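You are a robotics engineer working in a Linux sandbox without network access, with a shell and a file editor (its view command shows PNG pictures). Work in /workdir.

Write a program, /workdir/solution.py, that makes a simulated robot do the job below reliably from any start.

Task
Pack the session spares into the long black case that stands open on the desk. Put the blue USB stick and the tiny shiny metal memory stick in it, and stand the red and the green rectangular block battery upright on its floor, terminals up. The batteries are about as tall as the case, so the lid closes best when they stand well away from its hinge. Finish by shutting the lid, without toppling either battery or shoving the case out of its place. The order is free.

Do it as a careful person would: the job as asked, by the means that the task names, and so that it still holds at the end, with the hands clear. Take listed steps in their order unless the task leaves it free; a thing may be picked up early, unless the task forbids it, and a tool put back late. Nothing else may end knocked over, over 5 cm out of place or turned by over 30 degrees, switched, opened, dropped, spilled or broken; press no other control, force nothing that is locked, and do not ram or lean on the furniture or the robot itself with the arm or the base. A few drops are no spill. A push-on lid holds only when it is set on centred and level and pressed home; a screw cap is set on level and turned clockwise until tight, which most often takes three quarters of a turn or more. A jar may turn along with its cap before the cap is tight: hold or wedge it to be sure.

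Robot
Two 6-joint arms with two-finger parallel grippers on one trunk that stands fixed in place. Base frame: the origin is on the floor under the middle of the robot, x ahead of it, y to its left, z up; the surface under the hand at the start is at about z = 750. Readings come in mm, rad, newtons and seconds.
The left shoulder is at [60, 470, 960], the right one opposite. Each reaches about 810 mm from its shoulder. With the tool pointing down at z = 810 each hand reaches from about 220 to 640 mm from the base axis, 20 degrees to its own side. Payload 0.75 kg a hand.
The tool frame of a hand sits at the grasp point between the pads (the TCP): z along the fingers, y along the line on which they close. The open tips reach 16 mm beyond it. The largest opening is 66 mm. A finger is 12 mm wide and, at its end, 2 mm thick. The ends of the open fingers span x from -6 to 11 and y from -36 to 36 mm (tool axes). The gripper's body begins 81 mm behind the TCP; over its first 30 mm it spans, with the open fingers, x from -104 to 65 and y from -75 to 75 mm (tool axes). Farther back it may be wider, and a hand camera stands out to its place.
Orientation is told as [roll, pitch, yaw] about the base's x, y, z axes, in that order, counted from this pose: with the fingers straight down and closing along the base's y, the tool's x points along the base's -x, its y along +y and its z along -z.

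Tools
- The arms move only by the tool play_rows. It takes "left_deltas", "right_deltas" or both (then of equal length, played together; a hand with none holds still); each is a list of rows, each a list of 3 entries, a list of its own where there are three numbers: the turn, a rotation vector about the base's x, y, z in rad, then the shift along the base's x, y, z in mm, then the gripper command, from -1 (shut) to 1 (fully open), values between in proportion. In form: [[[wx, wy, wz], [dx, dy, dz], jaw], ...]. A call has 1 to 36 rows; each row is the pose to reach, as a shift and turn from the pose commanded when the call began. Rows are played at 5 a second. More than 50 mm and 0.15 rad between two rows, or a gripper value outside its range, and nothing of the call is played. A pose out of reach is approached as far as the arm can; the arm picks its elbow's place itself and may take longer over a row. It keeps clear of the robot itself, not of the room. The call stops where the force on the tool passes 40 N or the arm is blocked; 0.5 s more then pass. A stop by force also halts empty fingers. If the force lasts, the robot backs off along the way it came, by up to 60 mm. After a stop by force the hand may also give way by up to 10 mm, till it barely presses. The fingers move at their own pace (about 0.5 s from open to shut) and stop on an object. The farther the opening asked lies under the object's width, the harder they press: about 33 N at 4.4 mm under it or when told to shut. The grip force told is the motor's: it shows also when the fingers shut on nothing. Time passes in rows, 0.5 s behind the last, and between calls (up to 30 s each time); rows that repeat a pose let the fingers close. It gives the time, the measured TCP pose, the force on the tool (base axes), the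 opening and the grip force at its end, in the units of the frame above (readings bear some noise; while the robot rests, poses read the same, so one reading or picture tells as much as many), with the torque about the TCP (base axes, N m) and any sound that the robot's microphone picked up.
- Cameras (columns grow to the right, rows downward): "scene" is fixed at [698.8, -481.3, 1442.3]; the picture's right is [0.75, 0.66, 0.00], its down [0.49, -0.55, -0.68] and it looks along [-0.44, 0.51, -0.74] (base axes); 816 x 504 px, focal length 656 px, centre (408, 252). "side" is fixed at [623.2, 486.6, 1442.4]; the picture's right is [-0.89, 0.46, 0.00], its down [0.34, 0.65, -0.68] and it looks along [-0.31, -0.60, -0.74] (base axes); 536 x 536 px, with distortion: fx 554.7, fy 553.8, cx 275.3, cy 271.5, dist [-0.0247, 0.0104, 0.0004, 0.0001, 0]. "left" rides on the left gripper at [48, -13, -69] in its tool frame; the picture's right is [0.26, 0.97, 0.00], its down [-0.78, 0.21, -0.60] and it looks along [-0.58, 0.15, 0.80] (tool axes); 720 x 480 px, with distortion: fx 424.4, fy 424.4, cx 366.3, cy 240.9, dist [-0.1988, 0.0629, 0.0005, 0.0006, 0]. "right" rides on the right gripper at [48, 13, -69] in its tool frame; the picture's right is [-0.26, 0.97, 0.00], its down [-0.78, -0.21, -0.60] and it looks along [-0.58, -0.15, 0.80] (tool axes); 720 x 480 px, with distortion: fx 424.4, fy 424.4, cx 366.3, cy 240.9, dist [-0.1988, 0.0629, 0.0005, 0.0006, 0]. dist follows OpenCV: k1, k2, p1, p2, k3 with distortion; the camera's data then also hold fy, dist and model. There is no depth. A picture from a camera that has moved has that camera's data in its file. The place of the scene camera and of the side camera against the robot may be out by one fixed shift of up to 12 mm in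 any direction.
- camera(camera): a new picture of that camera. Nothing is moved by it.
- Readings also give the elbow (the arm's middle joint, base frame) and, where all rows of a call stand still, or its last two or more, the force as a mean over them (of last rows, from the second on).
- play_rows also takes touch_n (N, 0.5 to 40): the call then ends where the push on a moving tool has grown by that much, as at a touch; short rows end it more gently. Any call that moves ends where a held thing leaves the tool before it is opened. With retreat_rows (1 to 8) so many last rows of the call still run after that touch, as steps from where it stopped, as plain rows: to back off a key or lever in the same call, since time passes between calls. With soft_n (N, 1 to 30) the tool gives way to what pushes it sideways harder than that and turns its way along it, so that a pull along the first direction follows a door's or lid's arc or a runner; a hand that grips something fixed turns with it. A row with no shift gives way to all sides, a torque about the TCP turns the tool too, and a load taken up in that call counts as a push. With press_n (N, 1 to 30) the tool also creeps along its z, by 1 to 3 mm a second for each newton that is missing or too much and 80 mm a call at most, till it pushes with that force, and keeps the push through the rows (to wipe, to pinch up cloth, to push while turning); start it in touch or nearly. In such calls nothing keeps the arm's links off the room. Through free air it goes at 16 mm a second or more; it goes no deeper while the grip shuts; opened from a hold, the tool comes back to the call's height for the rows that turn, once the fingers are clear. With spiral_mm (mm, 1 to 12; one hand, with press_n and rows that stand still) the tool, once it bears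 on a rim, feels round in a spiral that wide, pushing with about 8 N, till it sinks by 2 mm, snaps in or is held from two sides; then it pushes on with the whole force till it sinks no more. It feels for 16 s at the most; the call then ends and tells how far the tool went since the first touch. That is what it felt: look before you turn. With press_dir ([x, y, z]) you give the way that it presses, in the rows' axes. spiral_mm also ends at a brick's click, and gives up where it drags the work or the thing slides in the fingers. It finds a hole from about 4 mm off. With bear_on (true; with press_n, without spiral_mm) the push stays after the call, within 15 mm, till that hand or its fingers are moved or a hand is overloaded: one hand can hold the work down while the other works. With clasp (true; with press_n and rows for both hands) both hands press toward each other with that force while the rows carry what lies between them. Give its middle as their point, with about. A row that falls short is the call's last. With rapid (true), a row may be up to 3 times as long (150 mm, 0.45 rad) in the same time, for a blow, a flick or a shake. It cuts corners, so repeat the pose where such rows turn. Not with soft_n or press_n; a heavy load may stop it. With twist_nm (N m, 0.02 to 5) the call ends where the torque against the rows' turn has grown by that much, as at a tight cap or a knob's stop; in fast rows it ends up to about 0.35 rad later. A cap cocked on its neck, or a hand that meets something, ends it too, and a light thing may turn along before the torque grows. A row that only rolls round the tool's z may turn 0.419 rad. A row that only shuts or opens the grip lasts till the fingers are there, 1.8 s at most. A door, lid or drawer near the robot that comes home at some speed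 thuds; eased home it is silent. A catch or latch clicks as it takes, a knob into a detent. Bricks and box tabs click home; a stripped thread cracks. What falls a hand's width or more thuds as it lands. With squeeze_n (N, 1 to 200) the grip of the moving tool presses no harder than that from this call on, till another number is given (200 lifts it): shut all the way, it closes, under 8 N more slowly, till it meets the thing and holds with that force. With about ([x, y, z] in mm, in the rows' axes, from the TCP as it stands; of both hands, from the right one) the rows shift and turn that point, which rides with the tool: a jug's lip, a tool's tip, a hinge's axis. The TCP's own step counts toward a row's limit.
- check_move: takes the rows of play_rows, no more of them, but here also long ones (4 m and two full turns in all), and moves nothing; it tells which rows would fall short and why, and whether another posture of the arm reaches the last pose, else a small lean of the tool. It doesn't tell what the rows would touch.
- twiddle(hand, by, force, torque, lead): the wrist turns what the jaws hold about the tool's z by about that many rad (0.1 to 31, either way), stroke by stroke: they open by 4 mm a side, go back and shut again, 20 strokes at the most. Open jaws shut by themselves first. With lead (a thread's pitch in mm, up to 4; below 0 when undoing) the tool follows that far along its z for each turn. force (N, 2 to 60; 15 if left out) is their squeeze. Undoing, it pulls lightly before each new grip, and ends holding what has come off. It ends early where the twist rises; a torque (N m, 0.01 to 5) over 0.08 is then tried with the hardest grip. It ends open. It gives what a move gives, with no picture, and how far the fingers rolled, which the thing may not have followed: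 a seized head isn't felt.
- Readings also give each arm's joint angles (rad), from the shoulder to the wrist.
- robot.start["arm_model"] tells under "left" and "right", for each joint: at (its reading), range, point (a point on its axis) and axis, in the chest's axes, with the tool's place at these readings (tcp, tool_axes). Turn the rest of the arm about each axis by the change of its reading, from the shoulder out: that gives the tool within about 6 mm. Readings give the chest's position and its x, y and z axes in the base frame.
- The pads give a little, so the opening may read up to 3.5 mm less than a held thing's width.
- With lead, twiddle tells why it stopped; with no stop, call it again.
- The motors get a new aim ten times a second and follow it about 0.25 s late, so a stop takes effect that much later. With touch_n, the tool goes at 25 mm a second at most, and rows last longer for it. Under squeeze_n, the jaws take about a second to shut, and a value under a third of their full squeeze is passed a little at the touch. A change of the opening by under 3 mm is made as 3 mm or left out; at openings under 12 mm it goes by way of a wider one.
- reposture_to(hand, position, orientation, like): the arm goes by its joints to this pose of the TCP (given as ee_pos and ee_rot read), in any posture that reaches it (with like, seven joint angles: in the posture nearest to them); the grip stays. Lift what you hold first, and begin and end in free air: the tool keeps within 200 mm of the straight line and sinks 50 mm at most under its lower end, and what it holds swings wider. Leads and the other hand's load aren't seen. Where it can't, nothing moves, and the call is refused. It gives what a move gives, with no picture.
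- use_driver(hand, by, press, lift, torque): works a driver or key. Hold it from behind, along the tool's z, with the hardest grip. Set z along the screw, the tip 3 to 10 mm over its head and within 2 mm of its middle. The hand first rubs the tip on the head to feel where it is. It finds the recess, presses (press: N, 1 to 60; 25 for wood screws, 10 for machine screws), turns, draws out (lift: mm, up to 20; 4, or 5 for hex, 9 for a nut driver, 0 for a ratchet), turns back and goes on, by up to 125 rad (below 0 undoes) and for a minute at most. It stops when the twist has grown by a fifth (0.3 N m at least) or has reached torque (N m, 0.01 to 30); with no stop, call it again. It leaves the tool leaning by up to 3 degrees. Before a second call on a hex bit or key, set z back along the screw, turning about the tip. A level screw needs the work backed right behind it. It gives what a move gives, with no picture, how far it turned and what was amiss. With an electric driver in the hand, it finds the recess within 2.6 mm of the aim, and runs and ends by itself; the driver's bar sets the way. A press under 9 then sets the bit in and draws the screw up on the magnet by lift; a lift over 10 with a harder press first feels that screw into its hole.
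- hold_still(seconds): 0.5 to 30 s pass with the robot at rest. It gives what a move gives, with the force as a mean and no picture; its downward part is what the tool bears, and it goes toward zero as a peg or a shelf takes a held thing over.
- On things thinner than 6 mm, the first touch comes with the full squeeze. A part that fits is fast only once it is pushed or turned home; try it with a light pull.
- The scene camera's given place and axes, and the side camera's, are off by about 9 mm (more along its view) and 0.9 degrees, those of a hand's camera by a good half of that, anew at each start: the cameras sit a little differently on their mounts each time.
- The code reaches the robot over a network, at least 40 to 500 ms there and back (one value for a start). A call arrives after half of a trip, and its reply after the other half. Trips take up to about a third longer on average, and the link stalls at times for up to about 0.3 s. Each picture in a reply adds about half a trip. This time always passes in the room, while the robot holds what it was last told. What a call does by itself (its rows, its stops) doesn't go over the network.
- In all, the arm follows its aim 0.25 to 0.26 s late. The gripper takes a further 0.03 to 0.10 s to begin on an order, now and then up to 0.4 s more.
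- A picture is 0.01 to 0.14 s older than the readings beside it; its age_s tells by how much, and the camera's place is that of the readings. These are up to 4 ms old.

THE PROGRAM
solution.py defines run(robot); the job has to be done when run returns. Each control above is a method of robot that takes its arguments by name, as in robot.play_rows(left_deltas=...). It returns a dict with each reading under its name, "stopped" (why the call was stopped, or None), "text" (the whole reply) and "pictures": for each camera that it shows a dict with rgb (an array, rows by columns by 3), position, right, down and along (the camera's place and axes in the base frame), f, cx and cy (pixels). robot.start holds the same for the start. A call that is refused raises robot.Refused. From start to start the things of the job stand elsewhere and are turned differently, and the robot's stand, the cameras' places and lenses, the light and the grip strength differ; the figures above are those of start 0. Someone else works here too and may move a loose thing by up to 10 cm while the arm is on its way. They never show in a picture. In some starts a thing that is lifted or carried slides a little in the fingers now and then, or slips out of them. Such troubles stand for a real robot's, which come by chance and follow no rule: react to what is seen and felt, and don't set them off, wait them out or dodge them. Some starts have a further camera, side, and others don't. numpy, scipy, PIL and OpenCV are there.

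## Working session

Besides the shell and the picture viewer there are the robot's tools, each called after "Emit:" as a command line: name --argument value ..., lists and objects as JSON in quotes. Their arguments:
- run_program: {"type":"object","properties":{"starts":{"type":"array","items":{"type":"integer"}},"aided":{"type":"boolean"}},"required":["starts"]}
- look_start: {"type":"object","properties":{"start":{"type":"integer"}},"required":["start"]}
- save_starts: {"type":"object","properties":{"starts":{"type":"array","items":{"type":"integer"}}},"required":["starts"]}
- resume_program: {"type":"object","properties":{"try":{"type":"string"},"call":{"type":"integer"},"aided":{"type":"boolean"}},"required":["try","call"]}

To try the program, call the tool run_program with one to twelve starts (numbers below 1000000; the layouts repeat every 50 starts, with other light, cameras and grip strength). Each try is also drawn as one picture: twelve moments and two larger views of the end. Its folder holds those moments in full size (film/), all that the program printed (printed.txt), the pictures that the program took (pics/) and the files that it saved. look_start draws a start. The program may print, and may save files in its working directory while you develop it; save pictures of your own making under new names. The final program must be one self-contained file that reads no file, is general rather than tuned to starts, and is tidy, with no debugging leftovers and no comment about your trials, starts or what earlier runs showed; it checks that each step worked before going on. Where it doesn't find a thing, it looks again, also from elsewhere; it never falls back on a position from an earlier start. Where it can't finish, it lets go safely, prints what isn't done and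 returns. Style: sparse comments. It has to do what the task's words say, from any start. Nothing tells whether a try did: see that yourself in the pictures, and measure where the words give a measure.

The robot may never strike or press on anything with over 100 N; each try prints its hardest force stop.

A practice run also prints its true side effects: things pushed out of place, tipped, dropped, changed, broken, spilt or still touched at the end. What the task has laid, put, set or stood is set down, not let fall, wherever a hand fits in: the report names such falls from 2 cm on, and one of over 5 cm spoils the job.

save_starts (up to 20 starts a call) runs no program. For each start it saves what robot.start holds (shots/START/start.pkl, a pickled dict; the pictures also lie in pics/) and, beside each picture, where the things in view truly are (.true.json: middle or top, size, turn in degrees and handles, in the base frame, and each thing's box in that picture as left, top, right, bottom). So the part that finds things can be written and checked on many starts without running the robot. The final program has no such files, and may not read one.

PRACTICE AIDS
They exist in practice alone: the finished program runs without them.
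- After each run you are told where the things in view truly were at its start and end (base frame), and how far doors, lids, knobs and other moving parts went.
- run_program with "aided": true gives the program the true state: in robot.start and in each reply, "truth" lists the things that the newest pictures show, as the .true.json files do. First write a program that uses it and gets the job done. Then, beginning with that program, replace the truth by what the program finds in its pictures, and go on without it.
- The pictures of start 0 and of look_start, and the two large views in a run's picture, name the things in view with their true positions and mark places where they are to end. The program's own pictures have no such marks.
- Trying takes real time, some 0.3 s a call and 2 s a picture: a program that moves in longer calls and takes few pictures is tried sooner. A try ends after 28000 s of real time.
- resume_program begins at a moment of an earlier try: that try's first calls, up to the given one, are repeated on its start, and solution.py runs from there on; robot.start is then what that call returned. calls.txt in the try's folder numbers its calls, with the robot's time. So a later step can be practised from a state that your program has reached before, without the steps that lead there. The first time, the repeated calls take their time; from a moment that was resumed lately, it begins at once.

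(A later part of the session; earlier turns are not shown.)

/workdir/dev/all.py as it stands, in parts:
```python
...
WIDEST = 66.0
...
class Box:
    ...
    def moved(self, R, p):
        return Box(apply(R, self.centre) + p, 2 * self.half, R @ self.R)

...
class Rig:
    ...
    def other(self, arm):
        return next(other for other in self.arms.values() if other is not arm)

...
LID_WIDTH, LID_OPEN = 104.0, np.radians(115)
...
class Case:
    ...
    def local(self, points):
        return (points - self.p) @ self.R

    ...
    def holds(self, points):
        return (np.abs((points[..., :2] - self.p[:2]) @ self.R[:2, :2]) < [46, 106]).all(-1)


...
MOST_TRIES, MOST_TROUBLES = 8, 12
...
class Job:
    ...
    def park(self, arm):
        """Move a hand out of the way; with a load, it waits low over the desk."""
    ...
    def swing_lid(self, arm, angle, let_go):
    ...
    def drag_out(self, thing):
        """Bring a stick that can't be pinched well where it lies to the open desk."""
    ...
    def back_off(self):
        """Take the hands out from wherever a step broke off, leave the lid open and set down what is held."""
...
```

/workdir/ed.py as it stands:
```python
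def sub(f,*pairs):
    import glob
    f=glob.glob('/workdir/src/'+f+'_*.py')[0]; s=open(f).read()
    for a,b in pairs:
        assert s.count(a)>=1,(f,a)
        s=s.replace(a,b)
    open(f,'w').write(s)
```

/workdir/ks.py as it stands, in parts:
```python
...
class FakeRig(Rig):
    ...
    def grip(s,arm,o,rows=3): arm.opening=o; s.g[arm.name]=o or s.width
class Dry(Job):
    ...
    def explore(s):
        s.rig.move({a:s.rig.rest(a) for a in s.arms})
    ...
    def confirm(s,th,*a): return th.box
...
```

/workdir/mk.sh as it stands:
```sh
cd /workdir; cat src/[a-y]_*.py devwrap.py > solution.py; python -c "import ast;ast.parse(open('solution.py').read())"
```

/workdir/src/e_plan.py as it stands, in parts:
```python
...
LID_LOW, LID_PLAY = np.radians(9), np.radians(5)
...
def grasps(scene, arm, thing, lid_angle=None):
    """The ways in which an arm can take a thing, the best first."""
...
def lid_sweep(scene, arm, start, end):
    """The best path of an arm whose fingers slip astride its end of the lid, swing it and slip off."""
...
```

```bash
cd /workdir; grep -v "watch\|terminals" runs/025_start102/out.txt | cut -c1-170
```

```text
 17  17s case [432.7 -47.5   1.  115. ] 22.29
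 17  17s find the red battery ((0.87 [463.  122.2 774. ]) (0.22 [459.2 132.5 763. ]))
 17  17s find the green battery ((0.79 [590.2  94.8 774. ]) (0.34 [598.2  82.  759. ]))
 17  17s find the USB stick ((0.88 [ 403.2 -367.   754.5]) (0.88 [ 403.2 -367.   754.5]))
 17  17s find the memory stick ((0.83 [ 527.5 -109.8  752.5]) (0.82 [ 527.2 -109.8  752.5]))
 17  17s choose the USB stick True 1.00 ((1.10 0.12 right False))
 18  45s      T usb s [ -27. -319.  754.] 1.00 0 true-est 
 18  45s      T memor [ 95. -64. 752.] -121.00 0 true-est 
 18  45s      T block [ 33. 169. 774.] 111.00 0 true-est 
 18  45s      T block [160. 140. 774.] 30.00 0 true-est 
 18  45s      T (microphone case lid 115.00)
 18  45s      T (430.00 -50.00 776.00 -90.00)
 19  45s confirm the USB stick 0.95 0.75
 22  48s confirm the USB stick 0.95 0.00
 28  56s at grasp [-0.3  0.4 -1.5] 0.02 34.00
 29  58s gap 16.80 18.00
 30  61s      T usb s [ -19. -320.  820.] 1.00 0 true-est [ 7.6 -1.8 -0. ]
 31  69s      T usb s [ -6. -54. 838.] 180.00 0 true-est [-5.3 -1.4 -0.2]
 32  70s      T usb s [ -6. -51. 838.] -180.00 0 true-est [-5.6 -1.6 -0.4]
 35  73s      T usb s [ -6. -51. 760.] -180.00 0 true-est [-3.9 -2.1 -0. ]
 35  73s down [-1.8  1.2  0.5] (1.90 2.60 5.70) 0.98 16.80
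 36  76s      T usb s [ -6. -51. 759.] -180.00 0 true-est [-4.4 -1.6 -1. ]
 36  76s put [ -0.3 -50.1 759.5]
 37  79s      T usb s [ -7. -51. 759.] -180.00 0 true-est 
 38  85s drag ((3.89 right 0.16))
 44 103s      T (microphone case lid 36.10)
 45 107s      T (microphone case lid 8.70)
 46 111s      T (microphone case lid 7.70)
 47 111s confirm the memory stick 0.67 1.25
 48 112s      T (microphone case lid 7.40)
 49 112s confirm the memory stick 0.66 0.00
 50 114s      T (microphone case lid 7.00)
 51 116s      T (microphone case lid 6.70)
 52 117s      T (microphone case lid 6.60)
 53 119s      T memor [ 96. -63. 752.] -121.00 0 true-est 
 53 119s      T (microphone case lid 6.30)
 53 119s pressed [-0.5  2.2 -0.5] (-15.90 -10.00 8.10) [-0.   0.5 -0.9]
 54 127s      T memor [ 104. -151.  752.] -122.00 0 true-est 
 54 127s      T (microphone case lid 5.40)
 54 127s dragged [-0.   2.4 -4.8] (17.50 7.10 -8.60)
 55 128s      T (microphone case lid 5.30)
 56 131s      T (microphone case lid 5.10)
 57 131s confirm the memory stick 0.93 30.74
 57 131s TROUBLE the memory stick is not where it was
 58 134s      T (microphone case lid 4.90)
 59 142s      T usb s [ -6.1 -51.1 759. ] 179.00 0 true-est 
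 59 142s      T (microphone case lid 71.10)
 59 142s      T (433.00 -54.00 776.00 -91.00)
 60 146s      T (microphone case lid 103.70)
 61 149s      T (microphone case lid 105.20)
 62 155s      T (680.00 640.00 960.00 -90.00)
 79 175s shows []
 79 175s case [435.7 -49.8  -0.5 105.2] 16.27
 79 175s find the red battery ((0.86 [462.8 123.2 774. ]) (0.27 [465.2 113.2 759. ]))
 79 175s find the green battery ((0.74 [590.2  95.5 774. ]) (0.38 [598.2  83.2 759. ]))
 79 175s find the memory stick ((0.87 [ 538.2 -195.5  752.5]) (0.87 [ 538.2 -195.5  752.5]))
 79 175s choose the memory stick True 1.00 ((3.52 0.93 right False))
 81 194s confirm the memory stick 0.91 0.00
 84 201s confirm the memory stick 0.89 0.00
 87 206s at grasp [ 2.  -1.4  1. ] 0.63 30.82
 88 208s      T memor [ 108.6 -146.1  752. ] -110.00 0 true-est 
 88 208s gap 10.80 12.00
 89 211s      T memor [  96.1 -176.3  805. ] -110.00 0 true-est [ 1.  -0.1  0.5]
 90 219s      T memor [  2.5 -85.  862. ] 98.00 41 true-est [ 0.8 -1.9  0.1]
 91 223s      T memor [  7.2 -10.9 843. ] 179.00 15 true-est [ 1.4 -0.3 -0.5]
 92 224s      T memor [  6.2 -10.9 837. ] 179.00 15 true-est [ 1.4 -0.5 -1.2]
 93 225s      T memor [  6.2 -10.9 842. ] 179.00 15 true-est [ 1.3 -0.5 -0.4]
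 96 229s      T memor [  9.2  -9.8 765. ] 179.00 15 true-est [ 2.1 -0.6 -0.5]
 97 230s      T memor [  9.2  -9.8 762. ] 179.00 15 true-est [ 1.4 -0.7 -0.6]
 97 230s down [2.  0.9 0.1] (2.40 5.20 7.50) 2.59 10.80
 98 232s      T memor [  9.2  -9.8 757. ] 179.00 0 true-est [ 0.9 -0.9 -5.7]
 98 232s      T (microphone case lid 105.30)
 98 232s put [  5.7 -10.2 757.5]
100 241s choose the red battery True 1.00 ((4.43 1.66 left False))
102 249s confirm the red battery 0.62 1.75
105 254s confirm the red battery 0.82 0.79
107 257s at grasp [-0.4  0.2 -1.3] 1.24 34.00
108 260s      T block [ 26.  172.5 775. ] 112.00 9 true-est 
108 260s gap 16.50 18.00
109 263s      T block [ 27.7 190.5 831. ] 111.00 9 true-est [-0.7 -1.2 -1.2]
110 270s      T block [ 19.7 132.4 865. ] -28.00 15 true-est [-0.5  0.2 -3.1]
111 277s      T block [-25.8  43.6 854. ] 169.00 8 true-est [-2.7 -0.5 -3. ]
112 278s      T block [-26.8  43.5 856. ] 168.00 9 true-est [-1.8 -1.4 -1.9]
115 283s      T block [-13.5  29.8 783. ] 169.00 10 true-est [-2.6 -1.1 -2.2]
116 284s      T block [-11.5  27.8 780. ] 169.00 10 true-est [-2.2 -0.8 -3.4]
116 284s down [ 0.9 -1.5  4.4] (-15.60 23.20 4.20) 3.32 16.50
117 286s      T block [-12.5  26.8 779. ] 171.00 0 true-est [-3.2 -1.9 -3.5]
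117 286s put [-10.2  30.2 779. ]
118 289s      T block [-12.5  27.8 779. ] 168.00 0 true-est 
119 294s choose the green battery True 1.00 ((19.97 6.39 left False))
121 302s confirm the green battery 0.66 2.02
124 308s confirm the green battery 0.63 5.49
124 308s TROUBLE the green battery is not where it was
142 332s shows [0 1 1 1 1 1 1 1 0 0 1 1]
142 332s case [436.4 -50.6  -0.3 105.2] 16.15
142 332s find the green battery ((0.76 [590.5  95.  774. ]) (0.23 [582.   89.8 763. ]))
142 332s choose the green battery True 1.00 ((20.67 6.49 left False))
144 345s confirm the green battery 0.68 3.75
147 351s confirm the green battery 0.83 3.05
148 354s at grasp [-0.9 -0.6 -0.6] 5.13 48.28
149 356s      T block [153.6 140.7 776. ] 44.00 7 true-est 
149 356s gap 25.80 26.00
150 358s      T block [131.  175.3 820. ] 44.00 8 true-est [ 4.6 -6.9  1.4]
151 363s      T block [-30.4 -32.5 869. ] 37.00 7 true-est [ 1.9 -5.8  1.8]
152 365s      T block [-32.4 -34.6 860. ] 37.00 7 true-est [ 2.3 -6.7  1.9]
155 369s      T block [ -3.5 -88.1 781. ] 37.00 7 true-est [ 1.3 -6.3  1.6]
155 369s down [ 1.2 -1.5  0.4] (-18.80 33.10 4.90) 13.92 25.80
156 371s      T block [ -2.5 -88.1 779. ] 37.00 0 true-est [ 2.5 -6.9  0.5]
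156 371s      T (microphone case lid 105.40)
156 371s put [ -6. -80. 779.]
157 374s      T usb s [ -7.1 -51.1 759. ] 179.00 0 true-est 
157 374s      T block [ -3.5 -87.1 779. ] 37.00 0 true-est 
157 374s      T (microphone case lid 105.90)
169 408s      T (microphone case lid 23.00)
170 410s      T (microphone case lid 7.60)
171 413s      T (microphone case lid 1.40)
172 416s      T usb s [ -7.1 -51.1 759. ] 179.00 0 true-est 
172 416s      T memor [  9.2  -8.8 757. ] 179.00 0 true-est 
172 416s      T block [-12.5  27.8 779. ] 168.00 0 true-est 
172 416s      T block [ -3.5 -87.1 779. ] 37.00 0 true-est 
172 416s      T (microphone case lid 1.10)
172 416s      T (434.00 -53.00 776.00 -91.00)
172 416s ajar 1.77 (-11.10 -6.50 11.30)
173 418s      T (microphone case lid 1.30)
178 422s shows [0 0 0 0 0 0 0 0]
```

```bash
cd /workdir; grep -v "watch\|terminals" runs/025_start123/out.txt | cut -c1-170 | head -70; cat pv.py chk.py
```

```text
 17  16s case [475.5 -49.    0.  115. ] 22.84
 17  16s find the red battery ((0.83 [477.2 175.5 774. ]) (0.23 [486.2 179.8 763. ]))
 17  16s find the green battery ((0.77 [502.2 131.2 774. ]) (0.77 [502.5 131.2 774. ]))
 17  16s find the USB stick ((0.83 [ 463.  -361.8  754.5]) (0.83 [ 463.2 -361.5  754.5]))
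 17  16s find the memory stick ((0.85 [ 569.2 -107.   752.5]) (0.85 [ 569.  -107.   752.5]))
 17  16s choose the USB stick True 1.00 ((1.19 0.12 right False))
 18  45s      T usb s [ -12. -305.  754.] 80.00 0 true-est 
 18  45s      T memor [ 93. -59. 752.] -138.00 0 true-est 
 18  45s      T block [  2. 223. 774.] -151.00 0 true-est 
 18  45s      T block [ 27. 179. 774.] 59.00 0 true-est 
 18  45s      T (microphone case lid 115.00)
 18  45s      T (480.00 -50.00 776.00 -90.00)
 19  45s confirm the USB stick 0.95 0.75
 22  49s confirm the USB stick 0.95 0.50
 26  54s at grasp [-0.6 -0.7 -2.2] 0.02 34.00
 27  56s      T usb s [ -13. -305.  755.] 80.00 0 true-est 
 27  56s gap 17.00 18.00
 28  59s      T usb s [ -14. -298.  816.] 80.00 0 true-est [-0.4  7.5 -0.8]
 29  64s      T usb s [ -5. -51. 842.] -179.00 1 true-est [-6.9 -0.4 -1.8]
 30  65s      T usb s [ -7. -50. 836.] -180.00 0 true-est [-6.7 -0.8 -1.8]
 33  69s      T usb s [ -8. -49. 760.] -179.00 1 true-est [-7.1 -1.5 -1.2]
 33  69s down [-0.8  2.2  1.1] (-4.20 -3.20 6.40) 1.08 17.00
 34  71s      T usb s [ -7. -49. 759.] -179.00 0 true-est [-6.4 -1.8 -2.3]
 34  71s      T (480.00 -51.00 776.00 -90.00)
 34  71s put [ -0.1 -49.9 759.5]
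 35  74s      T usb s [ -8. -49. 759.] -179.00 0 true-est 
 35  74s      T (480.00 -52.00 776.00 -90.00)
 36  79s drag ((5.28 right 0.16))
 42  97s      T (microphone case lid 30.50)
 43 101s      T (microphone case lid 6.50)
 44 105s      T (microphone case lid 5.60)
 45 105s confirm the memory stick 0.61 0.50
 47 106s confirm the memory stick 0.62 0.50
 48 108s      T (microphone case lid 5.50)
 53 114s pressed [2.9 0.2 1.3] (-22.10 -8.80 7.30) [-0.   0.6 -0.8]
 54 122s      T memor [ 100. -136.  752.] -139.00 0 true-est 
 54 122s dragged [ 1.4  1.4 -4.3] (21.80 5.90 -9.50)
 57 125s confirm the memory stick 0.01 5.22
 57 125s TROUBLE the memory stick is not where it was
 59 137s      T usb s [ -8. -49. 759.] -180.00 0 true-est 
 59 137s      T (microphone case lid 86.20)
 59 137s      T (481.00 -53.00 776.00 -90.00)
 60 140s      T (microphone case lid 111.20)
 61 143s      T (microphone case lid 112.60)
 79 169s shows []
 79 169s case [477.7 -52.8  -0.2 113.5] 23.54
 79 169s find the red battery ((0.84 [477.8 175.2 774. ]) (0.22 [714.8 136.2 763. ]))
 79 169s find the green battery ((0.72 [502.5 130.5 774. ]) (0.72 [502.5 130.8 774. ]))
 79 169s find the memory stick ((0.82 [ 576.  -187.8  752.5]) (0.81 [ 576.  -187.5  752.5]))
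 79 169s choose the memory stick True 1.00 ((5.44 2.57 right False) (5.87 0.99 right True))
 81 191s confirm the memory stick 0.91 0.25
 84 198s confirm the memory stick 0.93 0.00
 92 208s at grasp [0.4 1.7 1.7] 2.25 34.48
 93 213s      T memor [ 100. -133.  753.] -114.00 4 true-est 
 93 213s gap 10.80 12.00
 94 216s      T memor [  88. -166.  805.] -114.00 5 true-est [-0.7  2.9  0.5]
 95 224s      T memor [  6. -88. 870.] 98.00 47 true-est [-0.6 -1.5 -3.6]
 96 229s      T memor [ 10.  -9. 845.] -164.00 16 true-est [ 3.6  0.6 -2.6]
 97 230s      T memor [  8.  -8. 840.] -163.00 16 true-est [ 2.7  0.4 -2. ]
 98 231s      T memor [  9. -10. 838.] -164.00 16 true-est [ 2.7  0.3 -2.3]
101 234s      T memor [ 10. -10. 763.] -164.00 16 true-est [ 3.8  0.4 -0.9]
101 234s down [ 0.3 -0.5  1.4] (-0.50 -1.50 8.10) 2.75 10.80
102 236s      T memor [  9. -10. 757.] -164.00 0 true-est [ 3.   0.5 -5.6]
102 236s put [  5.9  -9.9 757.5]
104 245s choose the red battery True 1.00 ((5.19 1.52 left False))
106 251s confirm the red battery 0.62 0.50
109 256s confirm the red battery 0.71 0.75
110 258s at grasp [-0.3 -0.7  0.1] 1.39 34.00
111 260s      T block [  2. 224. 775.] -149.00 8 true-est 
111 260s gap 16.60 18.00
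exec(open('dv.py').read())
ims=[]
for a in sys.argv[2:]:
    run,idx=a.split(':'); L=load_log(run)
    for i in idx.split(','):
        i=max(k for k in range(int(i)+1) if L[k][0]=='camera' and (L[k][1]['camera'] in HANDS or k==int(i) and i.endswith(' '))); n,kw,r=L[i]; im=cv2.resize(r['pictures'][kw['camera']]['rgb'],(480,320),interpolation=cv2.INTER_AREA); im=(255*(im/255.)**.7).astype(np.uint8)
        cv2.putText(im,f'{run[4:]}:{i}',(4,14),0,.5,(255,255,0)); ims.append(im)
show(ims,int(sys.argv[1]))
"""chk.py run-prefix: last inspection picture and the case crop just before the lid is shut"""
import sys,glob,json,cv2,numpy as np
ims=[]
for d in sorted(sum((glob.glob(f'runs/{a}*') for a in sys.argv[1:]),[])):
    P=sorted(glob.glob(d+'/pics/*.png')); H=[p for p in P if 'left' in p or 'right' in p][:-2]
    n=len({p.split('_')[-1] for p in P})-2; F=[p for p in P if 'scene' in p or 'side' in p][:-n][-n:]
    g=lambda im:(255*(im/255.)**.5).astype(np.uint8)
    a=g(cv2.resize(cv2.imread(H[-1]),(300,200),interpolation=cv2.INTER_AREA))
    f=F[-1]; j=json.load(open(f[:-3]+'json')); im=cv2.imread(f)
    c=json.load(open(H[-1][:-3]+'json')); t=np.array(c['position']); al=np.array(c['along']); p=t+al*(790-t[2])/al[2]; p[1]-=60
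    v=p-j['position']; u=np.array([v@j['right'],v@j['down']])/(v@j['along'])*j['f']+[j['cx'],j['cy']]
    k=200/(330*j['f']/np.linalg.norm(v))
    b=g(cv2.warpAffine(im,np.array([[k,0,100-k*u[0]],[0,k,100-k*u[1]]]),(200,200),flags=cv2.INTER_CUBIC))
    im=np.hstack([a,b]); cv2.putText(im,d.split('start')[1],(4,16),0,.6,(0,255,255),2); ims.append(im)
while len(ims)%3: ims.append(ims[0]*0)
cv2.imwrite('dev/m.png',np.vstack([np.hstack(ims[k:k+3]) for k in range(0,len(ims),3)]))
```

```bash
cd /workdir; grep -n "LID_PLAY" final_v1.py; cat ed.py; cat ks.py | head -80
```

```text
1044:LID_LOW, LID_PLAY = np.radians(9), np.radians(5)
1430:        sweep = lid_sweep(scene, arm, scene.case.angle + LID_PLAY * bool(self.lid_holder), angle + LID_PLAY)
1539:        sweeps = {arm: lid_sweep(scene, arm, scene.case.angle, LID_LOW + LID_PLAY) for arm in self.arms}
def sub(f,*pairs):
    import glob
    f=glob.glob('/workdir/src/'+f+'_*.py')[0]; s=open(f).read()
    for a,b in pairs:
        assert s.count(a)>=1,(f,a)
        s=s.replace(a,b)
    open(f,'w').write(s)
"""kinematic dry run of the job on truth layouts: ks.py mode layouts"""
exec(open('dv.py').read())
import copy,traceback
np.set_printoptions(precision=0,suppress=True,linewidth=200,sign=' ')
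mode=sys.argv[1]; V=len(sys.argv)>3
def say(*a):
    if V: print('   ',*a)
class FakeRig(Rig):
    def __init__(s,real):
        s.arms=real.arms; s.fixed=[]; s.q={a.name:s.rest(a) for a in s.arms.values()}; s.g={n:66 for n in HANDS}; s.reading={n+'_contact_force':0 for n in HANDS}; s.rows=0; s.job=None
        for a in s.arms.values(): a.opening=66
    def joints(s,arm): return s.q[arm.name]
    def gap(s,arm): return s.g[arm.name]
    def push(s,arm): return 9
    def move(s,paths,step=25,touching=False):
        for a,p in paths.items():
            p=np.atleast_2d(p); assert np.isfinite(p).all(),'nan path'
            s.rows+=len(resample(a,np.vstack([s.q[a.name],p]),step,.11))+3; s.q[a.name]=p[-1]
            if a.opening: s.g[a.name]=a.opening
    def settle(s,*a): pass
    def grip(s,arm,o,rows=3): arm.opening=o; s.g[arm.name]=o or s.width
class Dry(Job):
    def __init__(s,sc):
        s.rig=sc.rig=FakeRig(sc.rig); s.scene=sc; s.arms=list(s.rig.arms.values()); s.grasp=s.lid_holder=None; s.shut=False; s.o=''
    def look(s,*n): return []
    def explore(s):
        s.rig.move({a:s.rig.rest(a) for a in s.arms})
    def check_case(s): pass
    def confirm(s,th,*a): return th.box
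    def find_terminals(s,th):
        for box in (th.box,th.box.flipped()):
            if not vantage(s.scene,box.centre+box.R[:,2]*box.half[2],unit(box.R[:,2]+UP)): s.o+='(blind)'
    def inspect(s):
        for t in s.scene.things:
            if t.packed and t.standing: s.look_at([t.box.centre+10*UP],unit(UP+[-.2,0,0]))
        s.rig.clicked=True
    def pick(s,g,t):
        s.rig.width=g.width; _p=s.plan
        def plan(*a):
            r=_p(*a)
            if r: s.rig.width=r[1].width
            return r
        s.plan=plan
        try: Job.pick(s,g,t)
        finally: del s.plan
        g=s.grasp; R,p=g.arm.chain(g.path[-1])[:2]
        s.o+='|%s%s%s%s%.1f t%2.0f h%2.0f'%(g.thing.name[4],g.arm.name[0],'L' if s.lid_holder else ' ','!' if s.scene.caution<1 else ' ',g.cost,np.degrees(np.arccos(-R[2,2])),(p+R@[4,0,16])[2]-750)
    def put(s,t):
        th=s.grasp.thing; Job.put(s,t); s.o+=' %3.0f,%3.0f%s'%(*s.scene.case.local(th.box.centre)[:2],'~' if th.toppled() else '')
def free_spot(sc,th,rng,near,rad):
    for _ in range(999):
        a=rng.uniform(0,6.3); c=near+rad*np.sqrt(rng.uniform(.1,1))*np.array([np.cos(a),np.sin(a),0]); b=Box(c,th.size,th.box.R)
        P=np.float32(b.surface(5).T); loc=sc.case.local(c)
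        if -66<loc[0]<180 and min(x.distance(P).min() for x in [sc.case.body()]+[t.box for t in sc.things if t is not th])>15 and sc.clutter_distance(P).min()>15: return b
a=sys.argv[2]
for l in (range(*map(int,a.split(':'))) if ':' in a else map(int,a.split(','))):
    sc=true_scene(l); t0=time.time(); rng=np.random.default_rng(l); o=''
    if mode=='moved':
        for th in sc.things: th.box=free_spot(sc,th,rng,th.box.centre,100)
    if mode in('lying','lyingin','stickin'):
        for th,c in zip(sc.things[2:],([0,-55,759.5],[6,-10,757.5])): th.box=Box(sc.case.point(c),th.size,yawed(np.pi/2)); th.packed=True
        for th in sc.things[:1]:
            R=yawed(rng.uniform(0,6.3))@th.postures[1]; c=th.box.centre*[1,1,0]+[0,0,759]
            if mode=='lyingin': c=sc.case.point([rng.uniform(-15,15),rng.uniform(40,70),764])
            th.box=Box(c,th.size,R)
    if mode!='plain': o=' '.join('%.0f,%.0f'%tuple(sc.case.local(t.box.centre)[:2]) for t in sc.things if not t.packed)
    sc.battery_side=1; job=Dry(sc)
    def print(*a,**k):
        job.o+=' <'+str(a[0]).replace('Starting over: ','')[:45]+'>'
        if V: sys.stdout.write(' '.join(map(str,a))+'\n')
    if V: say=lambda *a:sys.stdout.write('   '+' '.join(map(str,a))+'\n')
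    try: job.work()
    except Exception: job.o+=traceback.format_exc()
    sys.stdout.write('%2d %s %s %.0fs %.0fs\n'%(l,o,job.o,job.rig.rows/5,time.time()-t0)); sys.stdout.flush()
```

```bash
cd /workdir; cat > /tmp/e.py <<'EOF'
from ed import sub
sub('f',
("""        start, end = (a + LID_PLAY * (a == LID_LOW) for a in (scene.case.angle, angle))
        sweep = lid_sweep(scene, arm, start, end)
""","""        sweep = lid_sweep(scene, arm, scene.case.angle + LID_PLAY * bool(self.lid_holder), angle + LID_PLAY)
"""),
('''"""Bring a stick that can't be pinched well where it lies to the open desk."""''',
 '''"""Draw a stick that can't be pinched well where it lies to the open desk; tells whether that was tried."""'''),
("""islice(grasps(scene, arm, thing, lid), 1)):
            return
""","""islice(grasps(scene, arm, thing, lid), 1)):
            return False
"""),
("""        else:
            return
        _, arm, lower""","""        else:
            return False
        _, arm, lower"""),
("""        thing.box = thing.box.moved(np.eye(3), p[-1] - p[0])
        rig.grip(arm, WIDEST, 1)
        thing.box = self.confirm(thing, arm, 25)
        if lower:
            self.swing_lid(rig.other(arm), LID_OPEN, True)
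            self.park(rig.other(arm))
""","""        thing.box = thing.box.moved(np.eye(3), p[-1] - p[0])
        return True
"""),
("""        if not thing.standing and not self.scene.case.holds(thing.box.centre):
            self.drag_out(thing)
""","""        on_desk = not self.scene.case.holds(thing.box.centre)
        if on_desk and not thing.standing and thing.tries <= MOST_TRIES / 2 and self.drag_out(thing):
            self.back_off()
            self.explore()
            return
"""))
sub('e',
("""    y = arm.side * max(180, arm.side * local[1] + 50)
    spots = np.linspace(top, scene""","""    y = arm.side * max(195, arm.side * local[1] + 60)
    start = top - 2 * arm.side * scene.case.R[:, 1]
    spots = np.linspace(start, scene"""),
)
EOF
python /tmp/e.py 2>&1 || PYTHONPATH=/workdir python /tmp/e.py; awk 'length>120' src/*.py | grep -v 'say('; grep -n "np.linspace(start, scene" src/e_plan.py; sh mk.sh; export OMP_NUM_THREADS=1; nproc; (python ks.py plain 23,2 & python ks.py moved 2,13 & python ks.py moved 38,23 & wait)
```

```text
244:    spots = np.linspace(start, scene.case.point(np.c_[x + min(local[0], 110), y + 0 * x, top[2] + 0 * x]), 12, axis=1)
1
 2 28,230 90,88 -12,-283 82,18 |Ur  0.0 t 6 h 2  -0,-50|mr  0.1 t 6 h 0  -0,-10|rl  0.4 t18 h19 -10, 30|glL 6.4 t15 h28 -18, 70 232s 23s
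23  |Ur  0.0 t 6 h 1  -0,-50|mr  0.2 t12 h 1   6,-10|rl  1.4 t20 h19  -6, 30|gl  1.0 t18 h19 -18, 70 207s 27s
38 -30,243 105,125 46,-285 149,-92 |Ur  0.0 t 0 h 1  -0,-60|mr  1.0 t36 h 3   6,-30|rl  0.3 t12 h18 -14, 30|glL 3.3 t24 h29 -18, 70 225s 38s
13 53,150 102,186 41,-198 79,-80 |Ur  0.1 t 6 h 1  -0,-50|mr  0.1 t12 h 1   6,-10|rl  2.2 t12 h18 -14, 30|gl  0.3 t 6 h18 -10, 80 201s 24s
 2  |Ur  0.0 t 6 h 2  -0,-50|mr  0.4 t 6 h 0  -0,-10|rl  1.2 t15 h18 -10, 30|gl  4.5 t36 h30  -6, 70 207s 25s
23 -25,145 58,212 -64,-382 109,-7 |Ur  0.0 t 6 h 2  -0,-50 <the memory stick is out of reach> <the memory stick is out of reach>|rl  1.9 t20 h19 -10, 30|gl  1.4 t24 h19  -6, 70 <Not done: the memory stick is not packed.> 120s 14s
```

Emit:
run_program --starts '[123,102,113,173]' --aided true

```text
start 123: the program ran to its end; ended at 370 s after 162 calls; force stops 0; side effects: none; picture: runs/026_start123/film.png
truly, at the start (base frame, mm): usb stick middle [468.0, -355.0, 754.0], turned 80.0 degrees; microphone case inside top [480.0, -50.0, 755.0], turned -90.0 degrees; memory stick middle [573.0, -109.0, 752.0], turned -138.0 degrees; block battery middle [482.0, 173.0, 774.0], turned -151.0 degrees; block battery middle [507.0, 129.0, 774.0], turned 59.0 degrees; microphone case lid middle [555.0, -50.0, 848.0], turned to 115.0 degrees (shut 0.0, open 115.0); microphone case middle [480.0, -50.0, 776.0], turned -90.0 degrees; percussion shaker middle [715.0, 135.0, 805.0], turned -90.0 degrees
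truly, at the end (base frame, mm): microphone case lid middle [481.0, -59.0, 806.0], turned to 1.3 degrees (shut 0.0, open 115.0); microfibre cloth middle [570.0, -599.0, 753.0], its own corners [[405.0, -430.0, 753.0], [403.0, -753.0, 754.0], [726.0, -761.0, 753.0], [728.0, -438.0, 755.0]], 100% lying open; microphone case middle [483.0, -59.0, 776.0], turned -91.0 degrees
truly, parts that move: microphone case lid turns from 0 (shut) to 115 (open) degrees: 115 at the start, 1.2 to 115 on the way, 1.3 at the end

start 102: the program ran to its end; ended at 516 s after 231 calls; force stops 0; side effects: none; picture: runs/026_start102/film.png
truly, at the start (base frame, mm): usb stick middle [403.0, -369.0, 754.0], turned 1.0 degrees; microphone case inside top [430.0, -50.0, 755.0], turned -90.0 degrees; memory stick middle [525.0, -114.0, 752.0], turned -121.0 degrees; block battery middle [463.0, 119.0, 774.0], turned 111.0 degrees; block battery middle [590.0, 90.0, 774.0], turned 30.0 degrees; microphone case lid middle [505.0, -50.0, 848.0], turned to 115.0 degrees (shut 0.0, open 115.0); microphone case middle [430.0, -50.0, 776.0], turned -90.0 degrees; percussion shaker middle [665.0, 135.0, 805.0], turned -90.0 degrees; touch stylus middle [640.0, -1.0, 754.0], turned -85.0 degrees; cassette middle [655.0, 240.0, 755.0], turned -96.0 degrees
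truly, at the end (base frame, mm): microphone case lid middle [434.0, -54.0, 806.0], turned to 1.1 degrees (shut 0.0, open 115.0); microfibre cloth middle [520.0, -599.0, 753.0], its own corners [[355.0, -430.0, 753.0], [353.0, -753.0, 754.0], [676.0, -761.0, 753.0], [678.0, -438.0, 755.0]], 100% lying open; microphone case middle [436.0, -54.0, 776.0], turned -92.0 degrees; cassette middle [670.0, 370.0, 755.0], turned -86.0 degrees; mug middle [675.0, 520.0, 797.0], turned 50.0 degrees; cassette middle [655.0, 240.0, 755.0], turned -96.0 degrees
truly, parts that move: microphone case lid turns from 0 (shut) to 115 (open) degrees: 115 at the start, 1 to 115 on the way, 1.1 at the end; tape stop key slides from 0 (shut) to 4 (open) mm: -0 at the start, -0 to -0 on the way, -0 at the end
Starting over: there is no room for the green battery

start 113: the program ran to its end; ended at 312 s after 127 calls; force stops 0; side effects: none; picture: runs/026_start113/film.png
truly, at the start (base frame, mm): usb stick middle [385.0, -244.0, 754.0], turned 114.0 degrees; microphone case inside top [430.0, 0.0, 755.0], turned -90.0 degrees; memory stick middle [533.0, -59.0, 752.0], turned -102.0 degrees; block battery middle [420.0, 219.0, 774.0], turned 11.0 degrees; block battery middle [510.0, 239.0, 774.0], turned 129.0 degrees; microphone case lid middle [505.0, 0.0, 848.0], turned to 115.0 degrees (shut 0.0, open 115.0); microphone case middle [430.0, 0.0, 776.0], turned -90.0 degrees; percussion shaker middle [665.0, 185.0, 805.0], turned -90.0 degrees; touch stylus middle [640.0, 50.0, 754.0], turned -85.0 degrees; cassette middle [655.0, 290.0, 755.0], turned -96.0 degrees
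truly, at the end (base frame, mm): microphone case lid middle [430.0, 4.0, 806.0], turned to 1.0 degrees (shut 0.0, open 115.0); microfibre cloth middle [521.0, -549.0, 753.0], its own corners [[355.0, -379.0, 753.0], [353.0, -703.0, 754.0], [676.0, -711.0, 753.0], [678.0, -388.0, 755.0]], 100% lying open; cassette middle [655.0, 290.0, 755.0], turned -96.0 degrees; cassette middle [670.0, 420.0, 755.0], turned -86.0 degrees; percussion shaker middle [665.0, 185.0, 805.0], turned -90.0 degrees; mug middle [675.0, 570.0, 797.0], turned 50.0 degrees; microphone case middle [432.0, 4.0, 776.0], turned -91.0 degrees
truly, parts that move: microphone case lid turns from 0 (shut) to 115 (open) degrees: 115 at the start, 1 to 115 on the way, 1 at the end; second bay spring contact slides from 0 (shut) to 3 (open) mm: -0 at the start, -0 to -0 on the way, -0 at the end

start 173: the program ran to its end; ended at 1090 s after 419 calls; force stops 0; side effects: none; picture: runs/026_start173/film.png
truly, at the start (base frame, mm): usb stick middle [468.0, -355.0, 754.0], turned 80.0 degrees; microphone case inside top [480.0, -50.0, 755.0], turned -90.0 degrees; memory stick middle [573.0, -109.0, 752.0], turned -138.0 degrees; block battery middle [482.0, 173.0, 774.0], turned -150.0 degrees; block battery middle [507.0, 129.0, 774.0], turned 59.0 degrees; microphone case lid middle [555.0, -50.0, 848.0], turned to 115.0 degrees (shut 0.0, open 115.0); microphone case middle [480.0, -50.0, 776.0], turned -90.0 degrees
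truly, at the end (base frame, mm): memory stick middle [595.0, -140.0, 752.0], turned -123.0 degrees; block battery middle [515.0, 180.0, 774.0], turned 108.0 degrees; microphone case lid middle [527.0, -49.0, 806.0], turned to 1.1 degrees (shut 0.0, open 115.0); microfibre cloth middle [571.0, -599.0, 753.0], its own corners [[405.0, -429.0, 753.0], [403.0, -753.0, 754.0], [726.0, -761.0, 753.0], [728.0, -438.0, 755.0]], 100% lying open; microphone case middle [529.0, -49.0, 776.0], turned -91.0 degrees
truly, parts that move: microphone case lid turns from 0 (shut) to 115 (open) degrees: 115 at the start, 1 to 115 on the way, 1.1 at the end
Starting over: the memory stick is not where it was
Starting over: the memory stick is not where it was
Starting over: the memory stick is out of reach
Not done: the green battery is not packed.
Not done: the memory stick is not packed.
```

```bash
cd /workdir; grep -v "watch\|terminals" runs/026_start173/out.txt | cut -c1-170 | grep -v "T (microphone case lid" | head -150
```

```text
 17  21s case [476.3 -48.3   0.  115. ] 23.16
 17  21s find the red battery ((0.83 [477.8 176.  774. ]) (0.24 [486.5 180.8 763. ]))
 17  21s find the green battery ((0.78 [502.5 131.8 774. ]) (0.78 [502.5 131.8 774. ]))
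 17  21s find the USB stick ((0.77 [ 464.  -361.5  754.5]) (0.27 [700.2 269.2 754.5]))
 17  21s find the memory stick ((0.80 [ 569.5 -106.8  752.5]) (0.42 [ 730.8 -460.2  752.5]))
 17  21s choose the USB stick True 1.00 ((1.22 0.12 right False))
 18  52s      T usb s [ -12. -305.  754.] 80.00 0 true-est 
 18  52s      T memor [ 93. -59. 752.] -138.00 0 true-est 
 18  52s      T block [  2. 223. 774.] -150.00 0 true-est 
 18  52s      T block [ 27. 179. 774.] 59.00 0 true-est 
 18  52s      T (480.00 -50.00 776.00 -90.00)
 19  52s confirm the USB stick 0.95 0.79
 22  56s confirm the USB stick 0.95 0.75
 26  62s at grasp [-1.9 -1.2 -1.9] 0.02 34.00
 27  65s      T usb s [ -13. -305.  755.] 80.00 0 true-est 
 27  65s gap 16.80 18.00
 28  68s      T usb s [ -14. -297.  816.] 80.00 1 true-est [ 0.3  8.4 -1.1]
 29  73s      T usb s [ -5. -49. 841.] -179.00 0 true-est [-5.9  0.1 -1.7]
 30  74s      T usb s [ -4. -49. 837.] -180.00 0 true-est [-5.2  0.6 -2.5]
 31  76s      T usb s [ -7. -52. 835.] 180.00 1 true-est [-4.8  0.1 -1.1]
 32  77s      T usb s [ -3. -47. 839.] -180.00 0 true-est [-4.5  0.6 -2.1]
 35  82s      T usb s [ -5. -51. 760.] -180.00 0 true-est [-4.8  0.2 -1.6]
 35  82s down [-0.  -1.2  1.8] (2.70 2.60 7.80) 1.11 16.80
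 36  84s      T usb s [ -5. -51. 759.] 180.00 0 true-est [-4.9 -0.2 -2.1]
 36  84s      T (480.00 -51.00 776.00 -90.00)
 36  84s put [ -0.2 -50.1 759.5]
 37  87s      T usb s [ -6. -51. 759.] 180.00 0 true-est 
 37  87s      T (480.00 -52.00 776.00 -90.00)
 38  92s drag ((5.49 right 0.16))
 47 120s confirm the memory stick 0.54 13.84
 49 123s confirm the memory stick 0.65 16.52
 49 123s TROUBLE the memory stick is not where it was
 52 138s      T usb s [ -6. -51. 759.] 180.00 0 true-est 
 52 138s      T (481.00 -53.00 776.00 -90.00)
 53 142s      T usb s [ -5.1 -51.1 759. ] 179.00 0 true-est 
 53 142s      T (481.00 -53.00 776.00 -91.00)
 54 146s      T usb s [ -5.2 -51.2 759. ] 178.00 0 true-est 
 54 146s      T (485.00 -49.00 776.00 -92.00)
 72 176s shows []
 72 176s case [481.5 -47.6  -1.5 115.6] 26.83
 72 176s find the red battery ((0.83 [478.  176.5 774. ]) (0.27 [470.8 171.  763. ]))
 72 176s find the green battery ((0.77 [503.  131.8 774. ]) (0.77 [503.2 132.  774. ]))
 72 176s find the memory stick ((0.79 [ 570.  -106.2  752.5]) (0.38 [ 730.5 -457.2  752.5]))
 72 176s drag ((5.58 right 0.16))
 80 209s      T (485.00 -50.00 776.00 -92.00)
 83 217s confirm the memory stick 0.58 3.04
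 85 219s confirm the memory stick 0.58 1.41
 90 228s      T (484.00 -49.00 776.00 -92.00)
 91 230s pressed [ 1.8 -0.   3.9] (-22.50 -10.30 7.90) [-0.   0.6 -0.8]
 92 238s      T memor [ 90.4 -79.4 752. ] -138.00 0 true-est 
 92 238s      T (484.00 -49.00 776.00 -91.00)
 92 238s dragged [-1.  -0.1 -1.4] (19.70 4.50 -10.30)
 95 251s      T usb s [ -5.3 -50.2 759. ] 178.00 0 true-est 
 95 251s      T (485.00 -52.00 776.00 -92.00)
 96 255s      T usb s [ -6.2 -51.2 760. ] 178.00 0 true-est 
 96 255s      T (487.00 -51.00 776.00 -92.00)
 97 259s      T usb s [ -5.3 -51.3 759. ] 177.00 0 true-est 
 97 259s      T (489.00 -48.00 776.00 -93.00)
115 289s shows []
115 289s case [486.  -46.8  -2.8 116. ] 26.81
115 289s find the red battery ((0.83 [478.  176.5 774. ]) (0.26 [470.8 170.5 763. ]))
115 289s find the green battery ((0.76 [503.2 132.  774. ]) (0.25 [699.8 228.2 763. ]))
115 289s find the memory stick ((0.71 [ 569.8 -128.8  752.5]) (0.69 [ 569.5 -129.   752.5]))
115 289s drag ((4.91 right 0.16))
121 313s      T usb s [ -6.3 -51.4 759. ] 176.00 0 true-est 
121 313s      T (490.00 -49.00 776.00 -93.00)
122 321s      T usb s [ -5.4 -50.4 759. ] 176.00 0 true-est 
122 321s      T (489.00 -51.00 776.00 -93.00)
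124 329s      T usb s [ -5.3 -51.3 759. ] 176.00 0 true-est 
125 329s confirm the memory stick 0.61 2.83
126 331s      T usb s [ -6.3 -51.4 759. ] 176.00 0 true-est 
127 331s confirm the memory stick 0.37 3.05
132 340s pressed [0.9 1.1 1.7] (-19.90 -7.20 8.90) [-0.   0.8 -0.6]
133 348s      T memor [ 88.  -74.5 752. ] -139.00 0 true-est 
133 348s dragged [-2.9  8.5 -3.4] (16.50 6.50 -5.50)
136 362s      T usb s [ -5.4 -51.5 759. ] 176.00 0 true-est 
136 362s      T (490.00 -52.00 776.00 -94.00)
137 366s      T usb s [ -5.4 -51.5 760. ] 176.00 1 true-est 
137 366s      T (491.00 -52.00 777.00 -94.00)
138 370s      T usb s [ -5.5 -51.7 759. ] 174.00 0 true-est 
138 370s      T (495.00 -47.00 776.00 -95.00)
156 401s shows []
156 401s case [492.7 -45.3  -5.4 115.6] 26.74
156 401s find the red battery ((0.82 [478.5 176.5 774. ]) (0.26 [470.8 171.  763. ]))
156 401s find the green battery ((0.77 [503.2 132.  774. ]) (0.77 [503.5 131.8 774. ]))
156 401s find the memory stick ((0.75 [ 570.  -128.   752.5]) (0.64 [ 569.  -129.   752.5]))
156 401s drag ((5.19 right 0.16))
161 421s      T usb s [ -5.6 -51.9 759. ] 174.00 0 true-est 
161 421s      T (496.00 -48.00 776.00 -96.00)
164 436s      T usb s [ -5.4 -52.5 759. ] 175.00 0 true-est 
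164 436s      T (498.00 -47.00 776.00 -94.00)
165 436s confirm the memory stick 0.37 3.72
167 439s confirm the memory stick 0.37 3.91
168 442s      T usb s [ -6.3 -52.6 759. ] 175.00 0 true-est 
169 444s      T memor [ 82.5 -75.4 752. ] -139.00 0 true-est 
170 446s      T memor [ 83.4 -74.4 752. ] -139.00 0 true-est 
171 447s      T (498.00 -48.00 776.00 -94.00)
173 450s pressed [2.1 0.9 4.8] (-22.00 -9.60 6.70) [-0.   0.6 -0.8]
174 458s      T memor [ 84.6 -91.3 752. ] -139.00 0 true-est 
174 458s dragged [-0.4  1.1 -3.6] (20.50 4.30 -10.50)
177 472s      T usb s [ -5.5 -51.7 759. ] 175.00 0 true-est 
177 472s      T (500.00 -52.00 776.00 -95.00)
178 475s      T usb s [ -6.5 -51.8 760. ] 175.00 1 true-est 
178 475s      T (501.00 -52.00 776.00 -95.00)
179 479s      T usb s [ -6.6 -52.  759. ] 173.00 0 true-est 
179 479s      T (505.00 -48.00 776.00 -96.00)
197 510s shows []
197 510s case [502.3 -46.   -6.5 116. ] 26.54
197 510s find the red battery ((0.84 [478.2 176.5 774. ]) (0.27 [715.5 139.5 763. ]))
197 510s find the green battery ((0.77 [503.5 131.8 774. ]) (0.76 [503.5 132.  774. ]))
197 510s find the memory stick ((0.72 [ 573.2 -143.2  752.5]) (0.46 [691.8 -39.5 752.5]))
197 510s choose the memory stick True 1.00 ((12.21 7.97 right True))
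204 536s      T usb s [ -6.  -51.6 759. ] 171.00 0 true-est 
204 536s      T (506.00 -54.00 776.00 -99.00)
207 552s      T usb s [ -9.9 -51.8 759. ] 180.00 0 true-est 
207 552s      T memor [ 66.4 -91.2 752. ] -124.00 0 true-est 
207 552s      T (526.00 -51.00 776.00 -89.00)
208 552s confirm the memory stick 0.78 17.55
208 552s TROUBLE the memory stick is not where it was
209 558s      T usb s [ -8.9 -51.9 759. ] 180.00 0 true-est 
211 571s      T usb s [-12. -52. 769.] 179.00 10 true-est 
211 571s      T memor [ 62. -90. 752.] -123.00 0 true-est 
211 571s      T (533.00 -50.00 784.00 -90.00)
212 574s      T usb s [ -9.1 -52.2 759. ] 177.00 0 true-est 
212 574s      T (530.00 -48.00 776.00 -91.00)
230 607s shows []
230 607s case [526.8 -46.   -1.  115.5] 24.79
230 607s find the red battery ((0.83 [478.2 176.5 774. ]) (0.26 [715.5 139.5 763. ]))
230 607s find the green battery ((0.77 [503.5 131.8 774. ]) (0.77 [503.2 132.  774. ]))
230 607s find the memory stick ((0.56 [ 593.  -138.   752.5]) (0.56 [699.2 344.8 752.5]))
230 607s choose the memory stick True 1.00 ()
230 607s choose the memory stick True 0.40 ()
230 607s choose the memory stick False 1.00 ()
230 607s choose the memory stick False 0.40 ()
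230 607s TROUBLE the memory stick is out of reach
247 643s shows []
247 643s case [526.8 -46.   -1.  116. ] 24.51
247 643s find the red battery ((0.83 [478.2 176.5 774. ]) (0.27 [715.2 139.8 763. ]))
247 643s find the green battery ((0.77 [503.2 131.5 774. ]) (0.76 [503.5 131.8 774. ]))
247 643s find the memory stick ((0.62 [ 592.2 -138.2  752.5]) (0.60 [ 592.2 -138.   752.5]))
247 643s choose the red battery True 1.00 ((7.78 1.50 left False))
249 658s confirm the red battery 0.52 0.71
252 664s confirm the red battery 0.80 0.00
254 669s at grasp [ 1.   0.3 -0.1] 1.33 34.00
255 672s      T block [-50.8 220.1 775. ] -149.00 11 true-est 
255 672s gap 16.60 18.00
256 675s      T block [-75.8 216.7 834. ] -149.00 11 true-est [ 0.2 -1.2  1.5]
257 679s      T block [-34.   56.4 863. ] 169.00 11 true-est [0.5 0.4 0.3]
258 680s      T block [-39.   58.3 851. ] 169.00 10 true-est [-0.4 -0.2  0.2]
259 681s      T block [-38.   57.3 856. ] 169.00 10 true-est [ 0.4  0.  -0.5]
```

View /workdir/runs/026_start173/film.png

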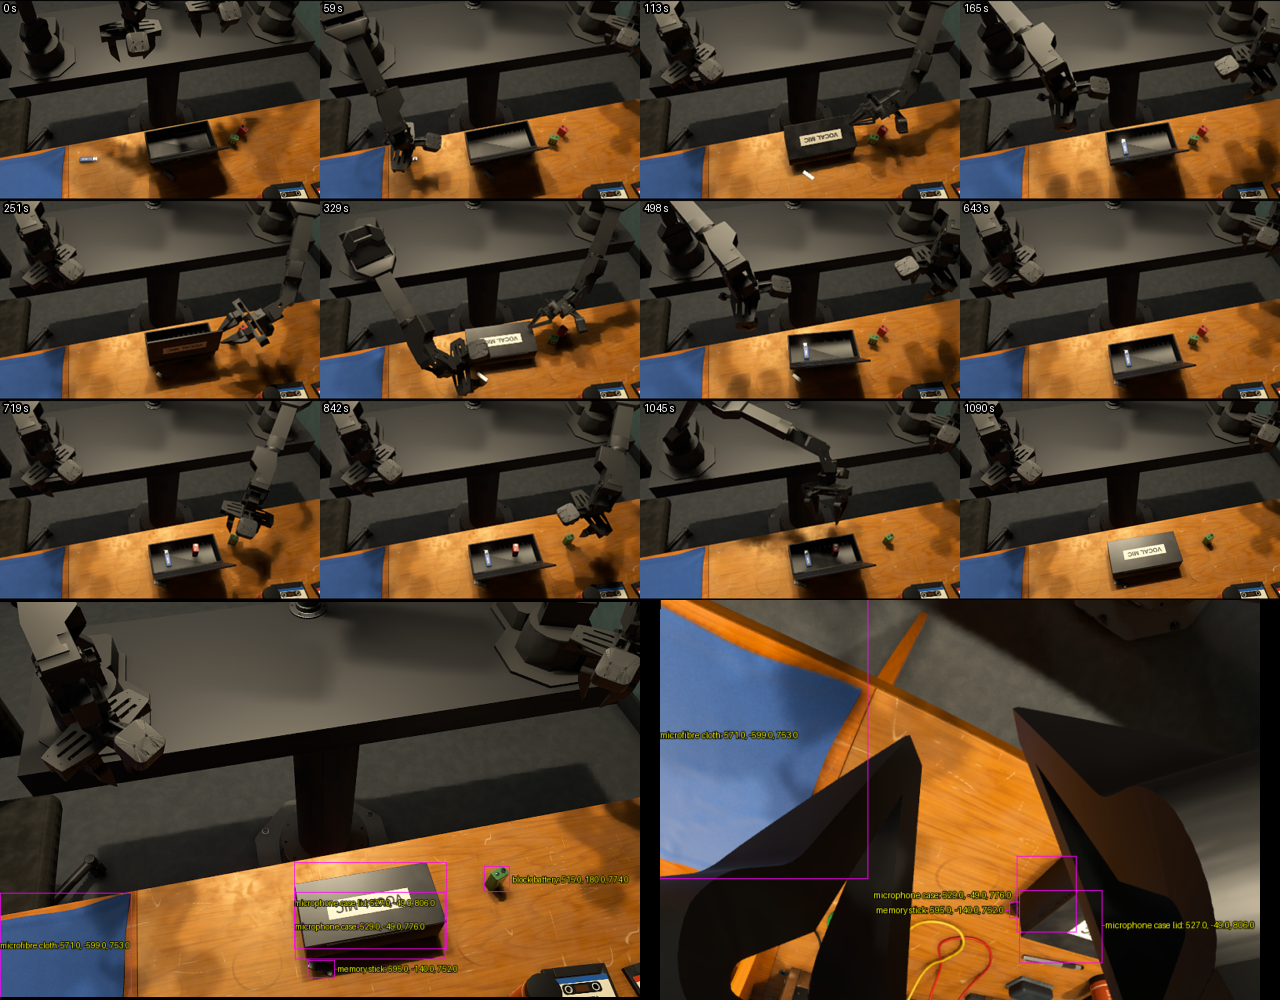

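```bash
cd /workdir; python pv.py 3 026_start173:47,49,85,127 026_start123:47 026_start102:49; grep -h "drag\|pressed\|confirm the mem\|T memor" runs/026_start123/out.txt runs/026_start102/out.txt runs/026_start113/out.txt | cut -c1-150 | grep -v "true-est \["
```

```text
 18  45s      T memor [ 93. -59. 752.] -138.00 0 true-est 
 38  80s drag ((5.45 right 0.16))
 47 106s confirm the memory stick 0.64 0.00
 49 108s confirm the memory stick 0.64 0.71
 52 113s      T memor [ 94. -54. 752.] -138.00 0 true-est 
 52 113s pressed [0.6 2.6 0.6] (-22.40 -10.80 10.70) [-0.   0.6 -0.8]
 53 120s      T memor [ 101. -177.  752.] -138.00 0 true-est 
 53 120s dragged [0.8 4.4 0.3] (14.10 4.70 -3.60)
 54 122s      T memor [ 100. -180.  752.] -138.00 0 true-est 
 78 184s confirm the memory stick 0.93 0.00
 81 191s confirm the memory stick 0.92 0.50
 87 205s      T memor [ 100.1 -175.3  752. ] -137.00 0 true-est 
 99 236s      T memor [  8.1  -6.9 757. ] 180.00 0 true-est 
155 360s      T memor [  8.1  -6.9 757. ] 180.00 0 true-est 
156 363s      T memor [  7.1  -6.9 757. ] -180.00 0 true-est 
 18  44s      T memor [ 95. -64. 752.] -121.00 0 true-est 
 38  83s drag ((4.04 right 0.16))
 46 108s confirm the memory stick 0.66 2.36
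 48 110s confirm the memory stick 0.64 0.71
 54 118s pressed [2.3 2.4 1.2] (-11.10 -6.90 4.60) [-0.   0.5 -0.9]
 55 126s      T memor [ 96. -82. 752.] -121.00 0 true-est 
 55 126s dragged [ 1.3  0.1 -2.3] (18.00 5.90 -8.40)
 78 172s drag ((3.82 right 0.16))
 87 205s confirm the memory stick 0.65 1.58
 89 206s confirm the memory stick 0.65 0.50
 94 214s      T memor [ 95.3 -76.3 752. ] -121.00 0 true-est 
 94 214s pressed [ 2.   1.6 -0.1] (7.90 2.70 7.00) [-0.   0.5 -0.9]
 95 222s      T memor [ 104.1 -179.2  752. ] -120.00 0 true-est 
 95 222s dragged [ 2.1  2.4 -0.5] (13.00 5.20 -4.00)
 96 223s      T memor [ 103.1 -179.2  752. ] -120.00 0 true-est 
120 283s confirm the memory stick 0.93 0.71
123 289s confirm the memory stick 0.94 0.50
225 509s      T memor [  1.3 -10.  757. ] -1.00 0 true-est 
 18  47s      T memor [103. -59. 752.] -102.00 0 true-est 
 46 114s confirm the memory stick 0.93 0.71
 49 122s confirm the memory stick 0.88 0.00
 55 131s      T memor [105. -57. 752.] -89.00 1 true-est 
103 255s      T memor [  1.3 -20.  757. ] 180.00 0 true-est 
120 300s      T memor [  1.3 -20.  757. ] 179.00 0 true-est 
121 304s      T memor [  1.3 -20.  757. ] 179.00 0 true-est 
```

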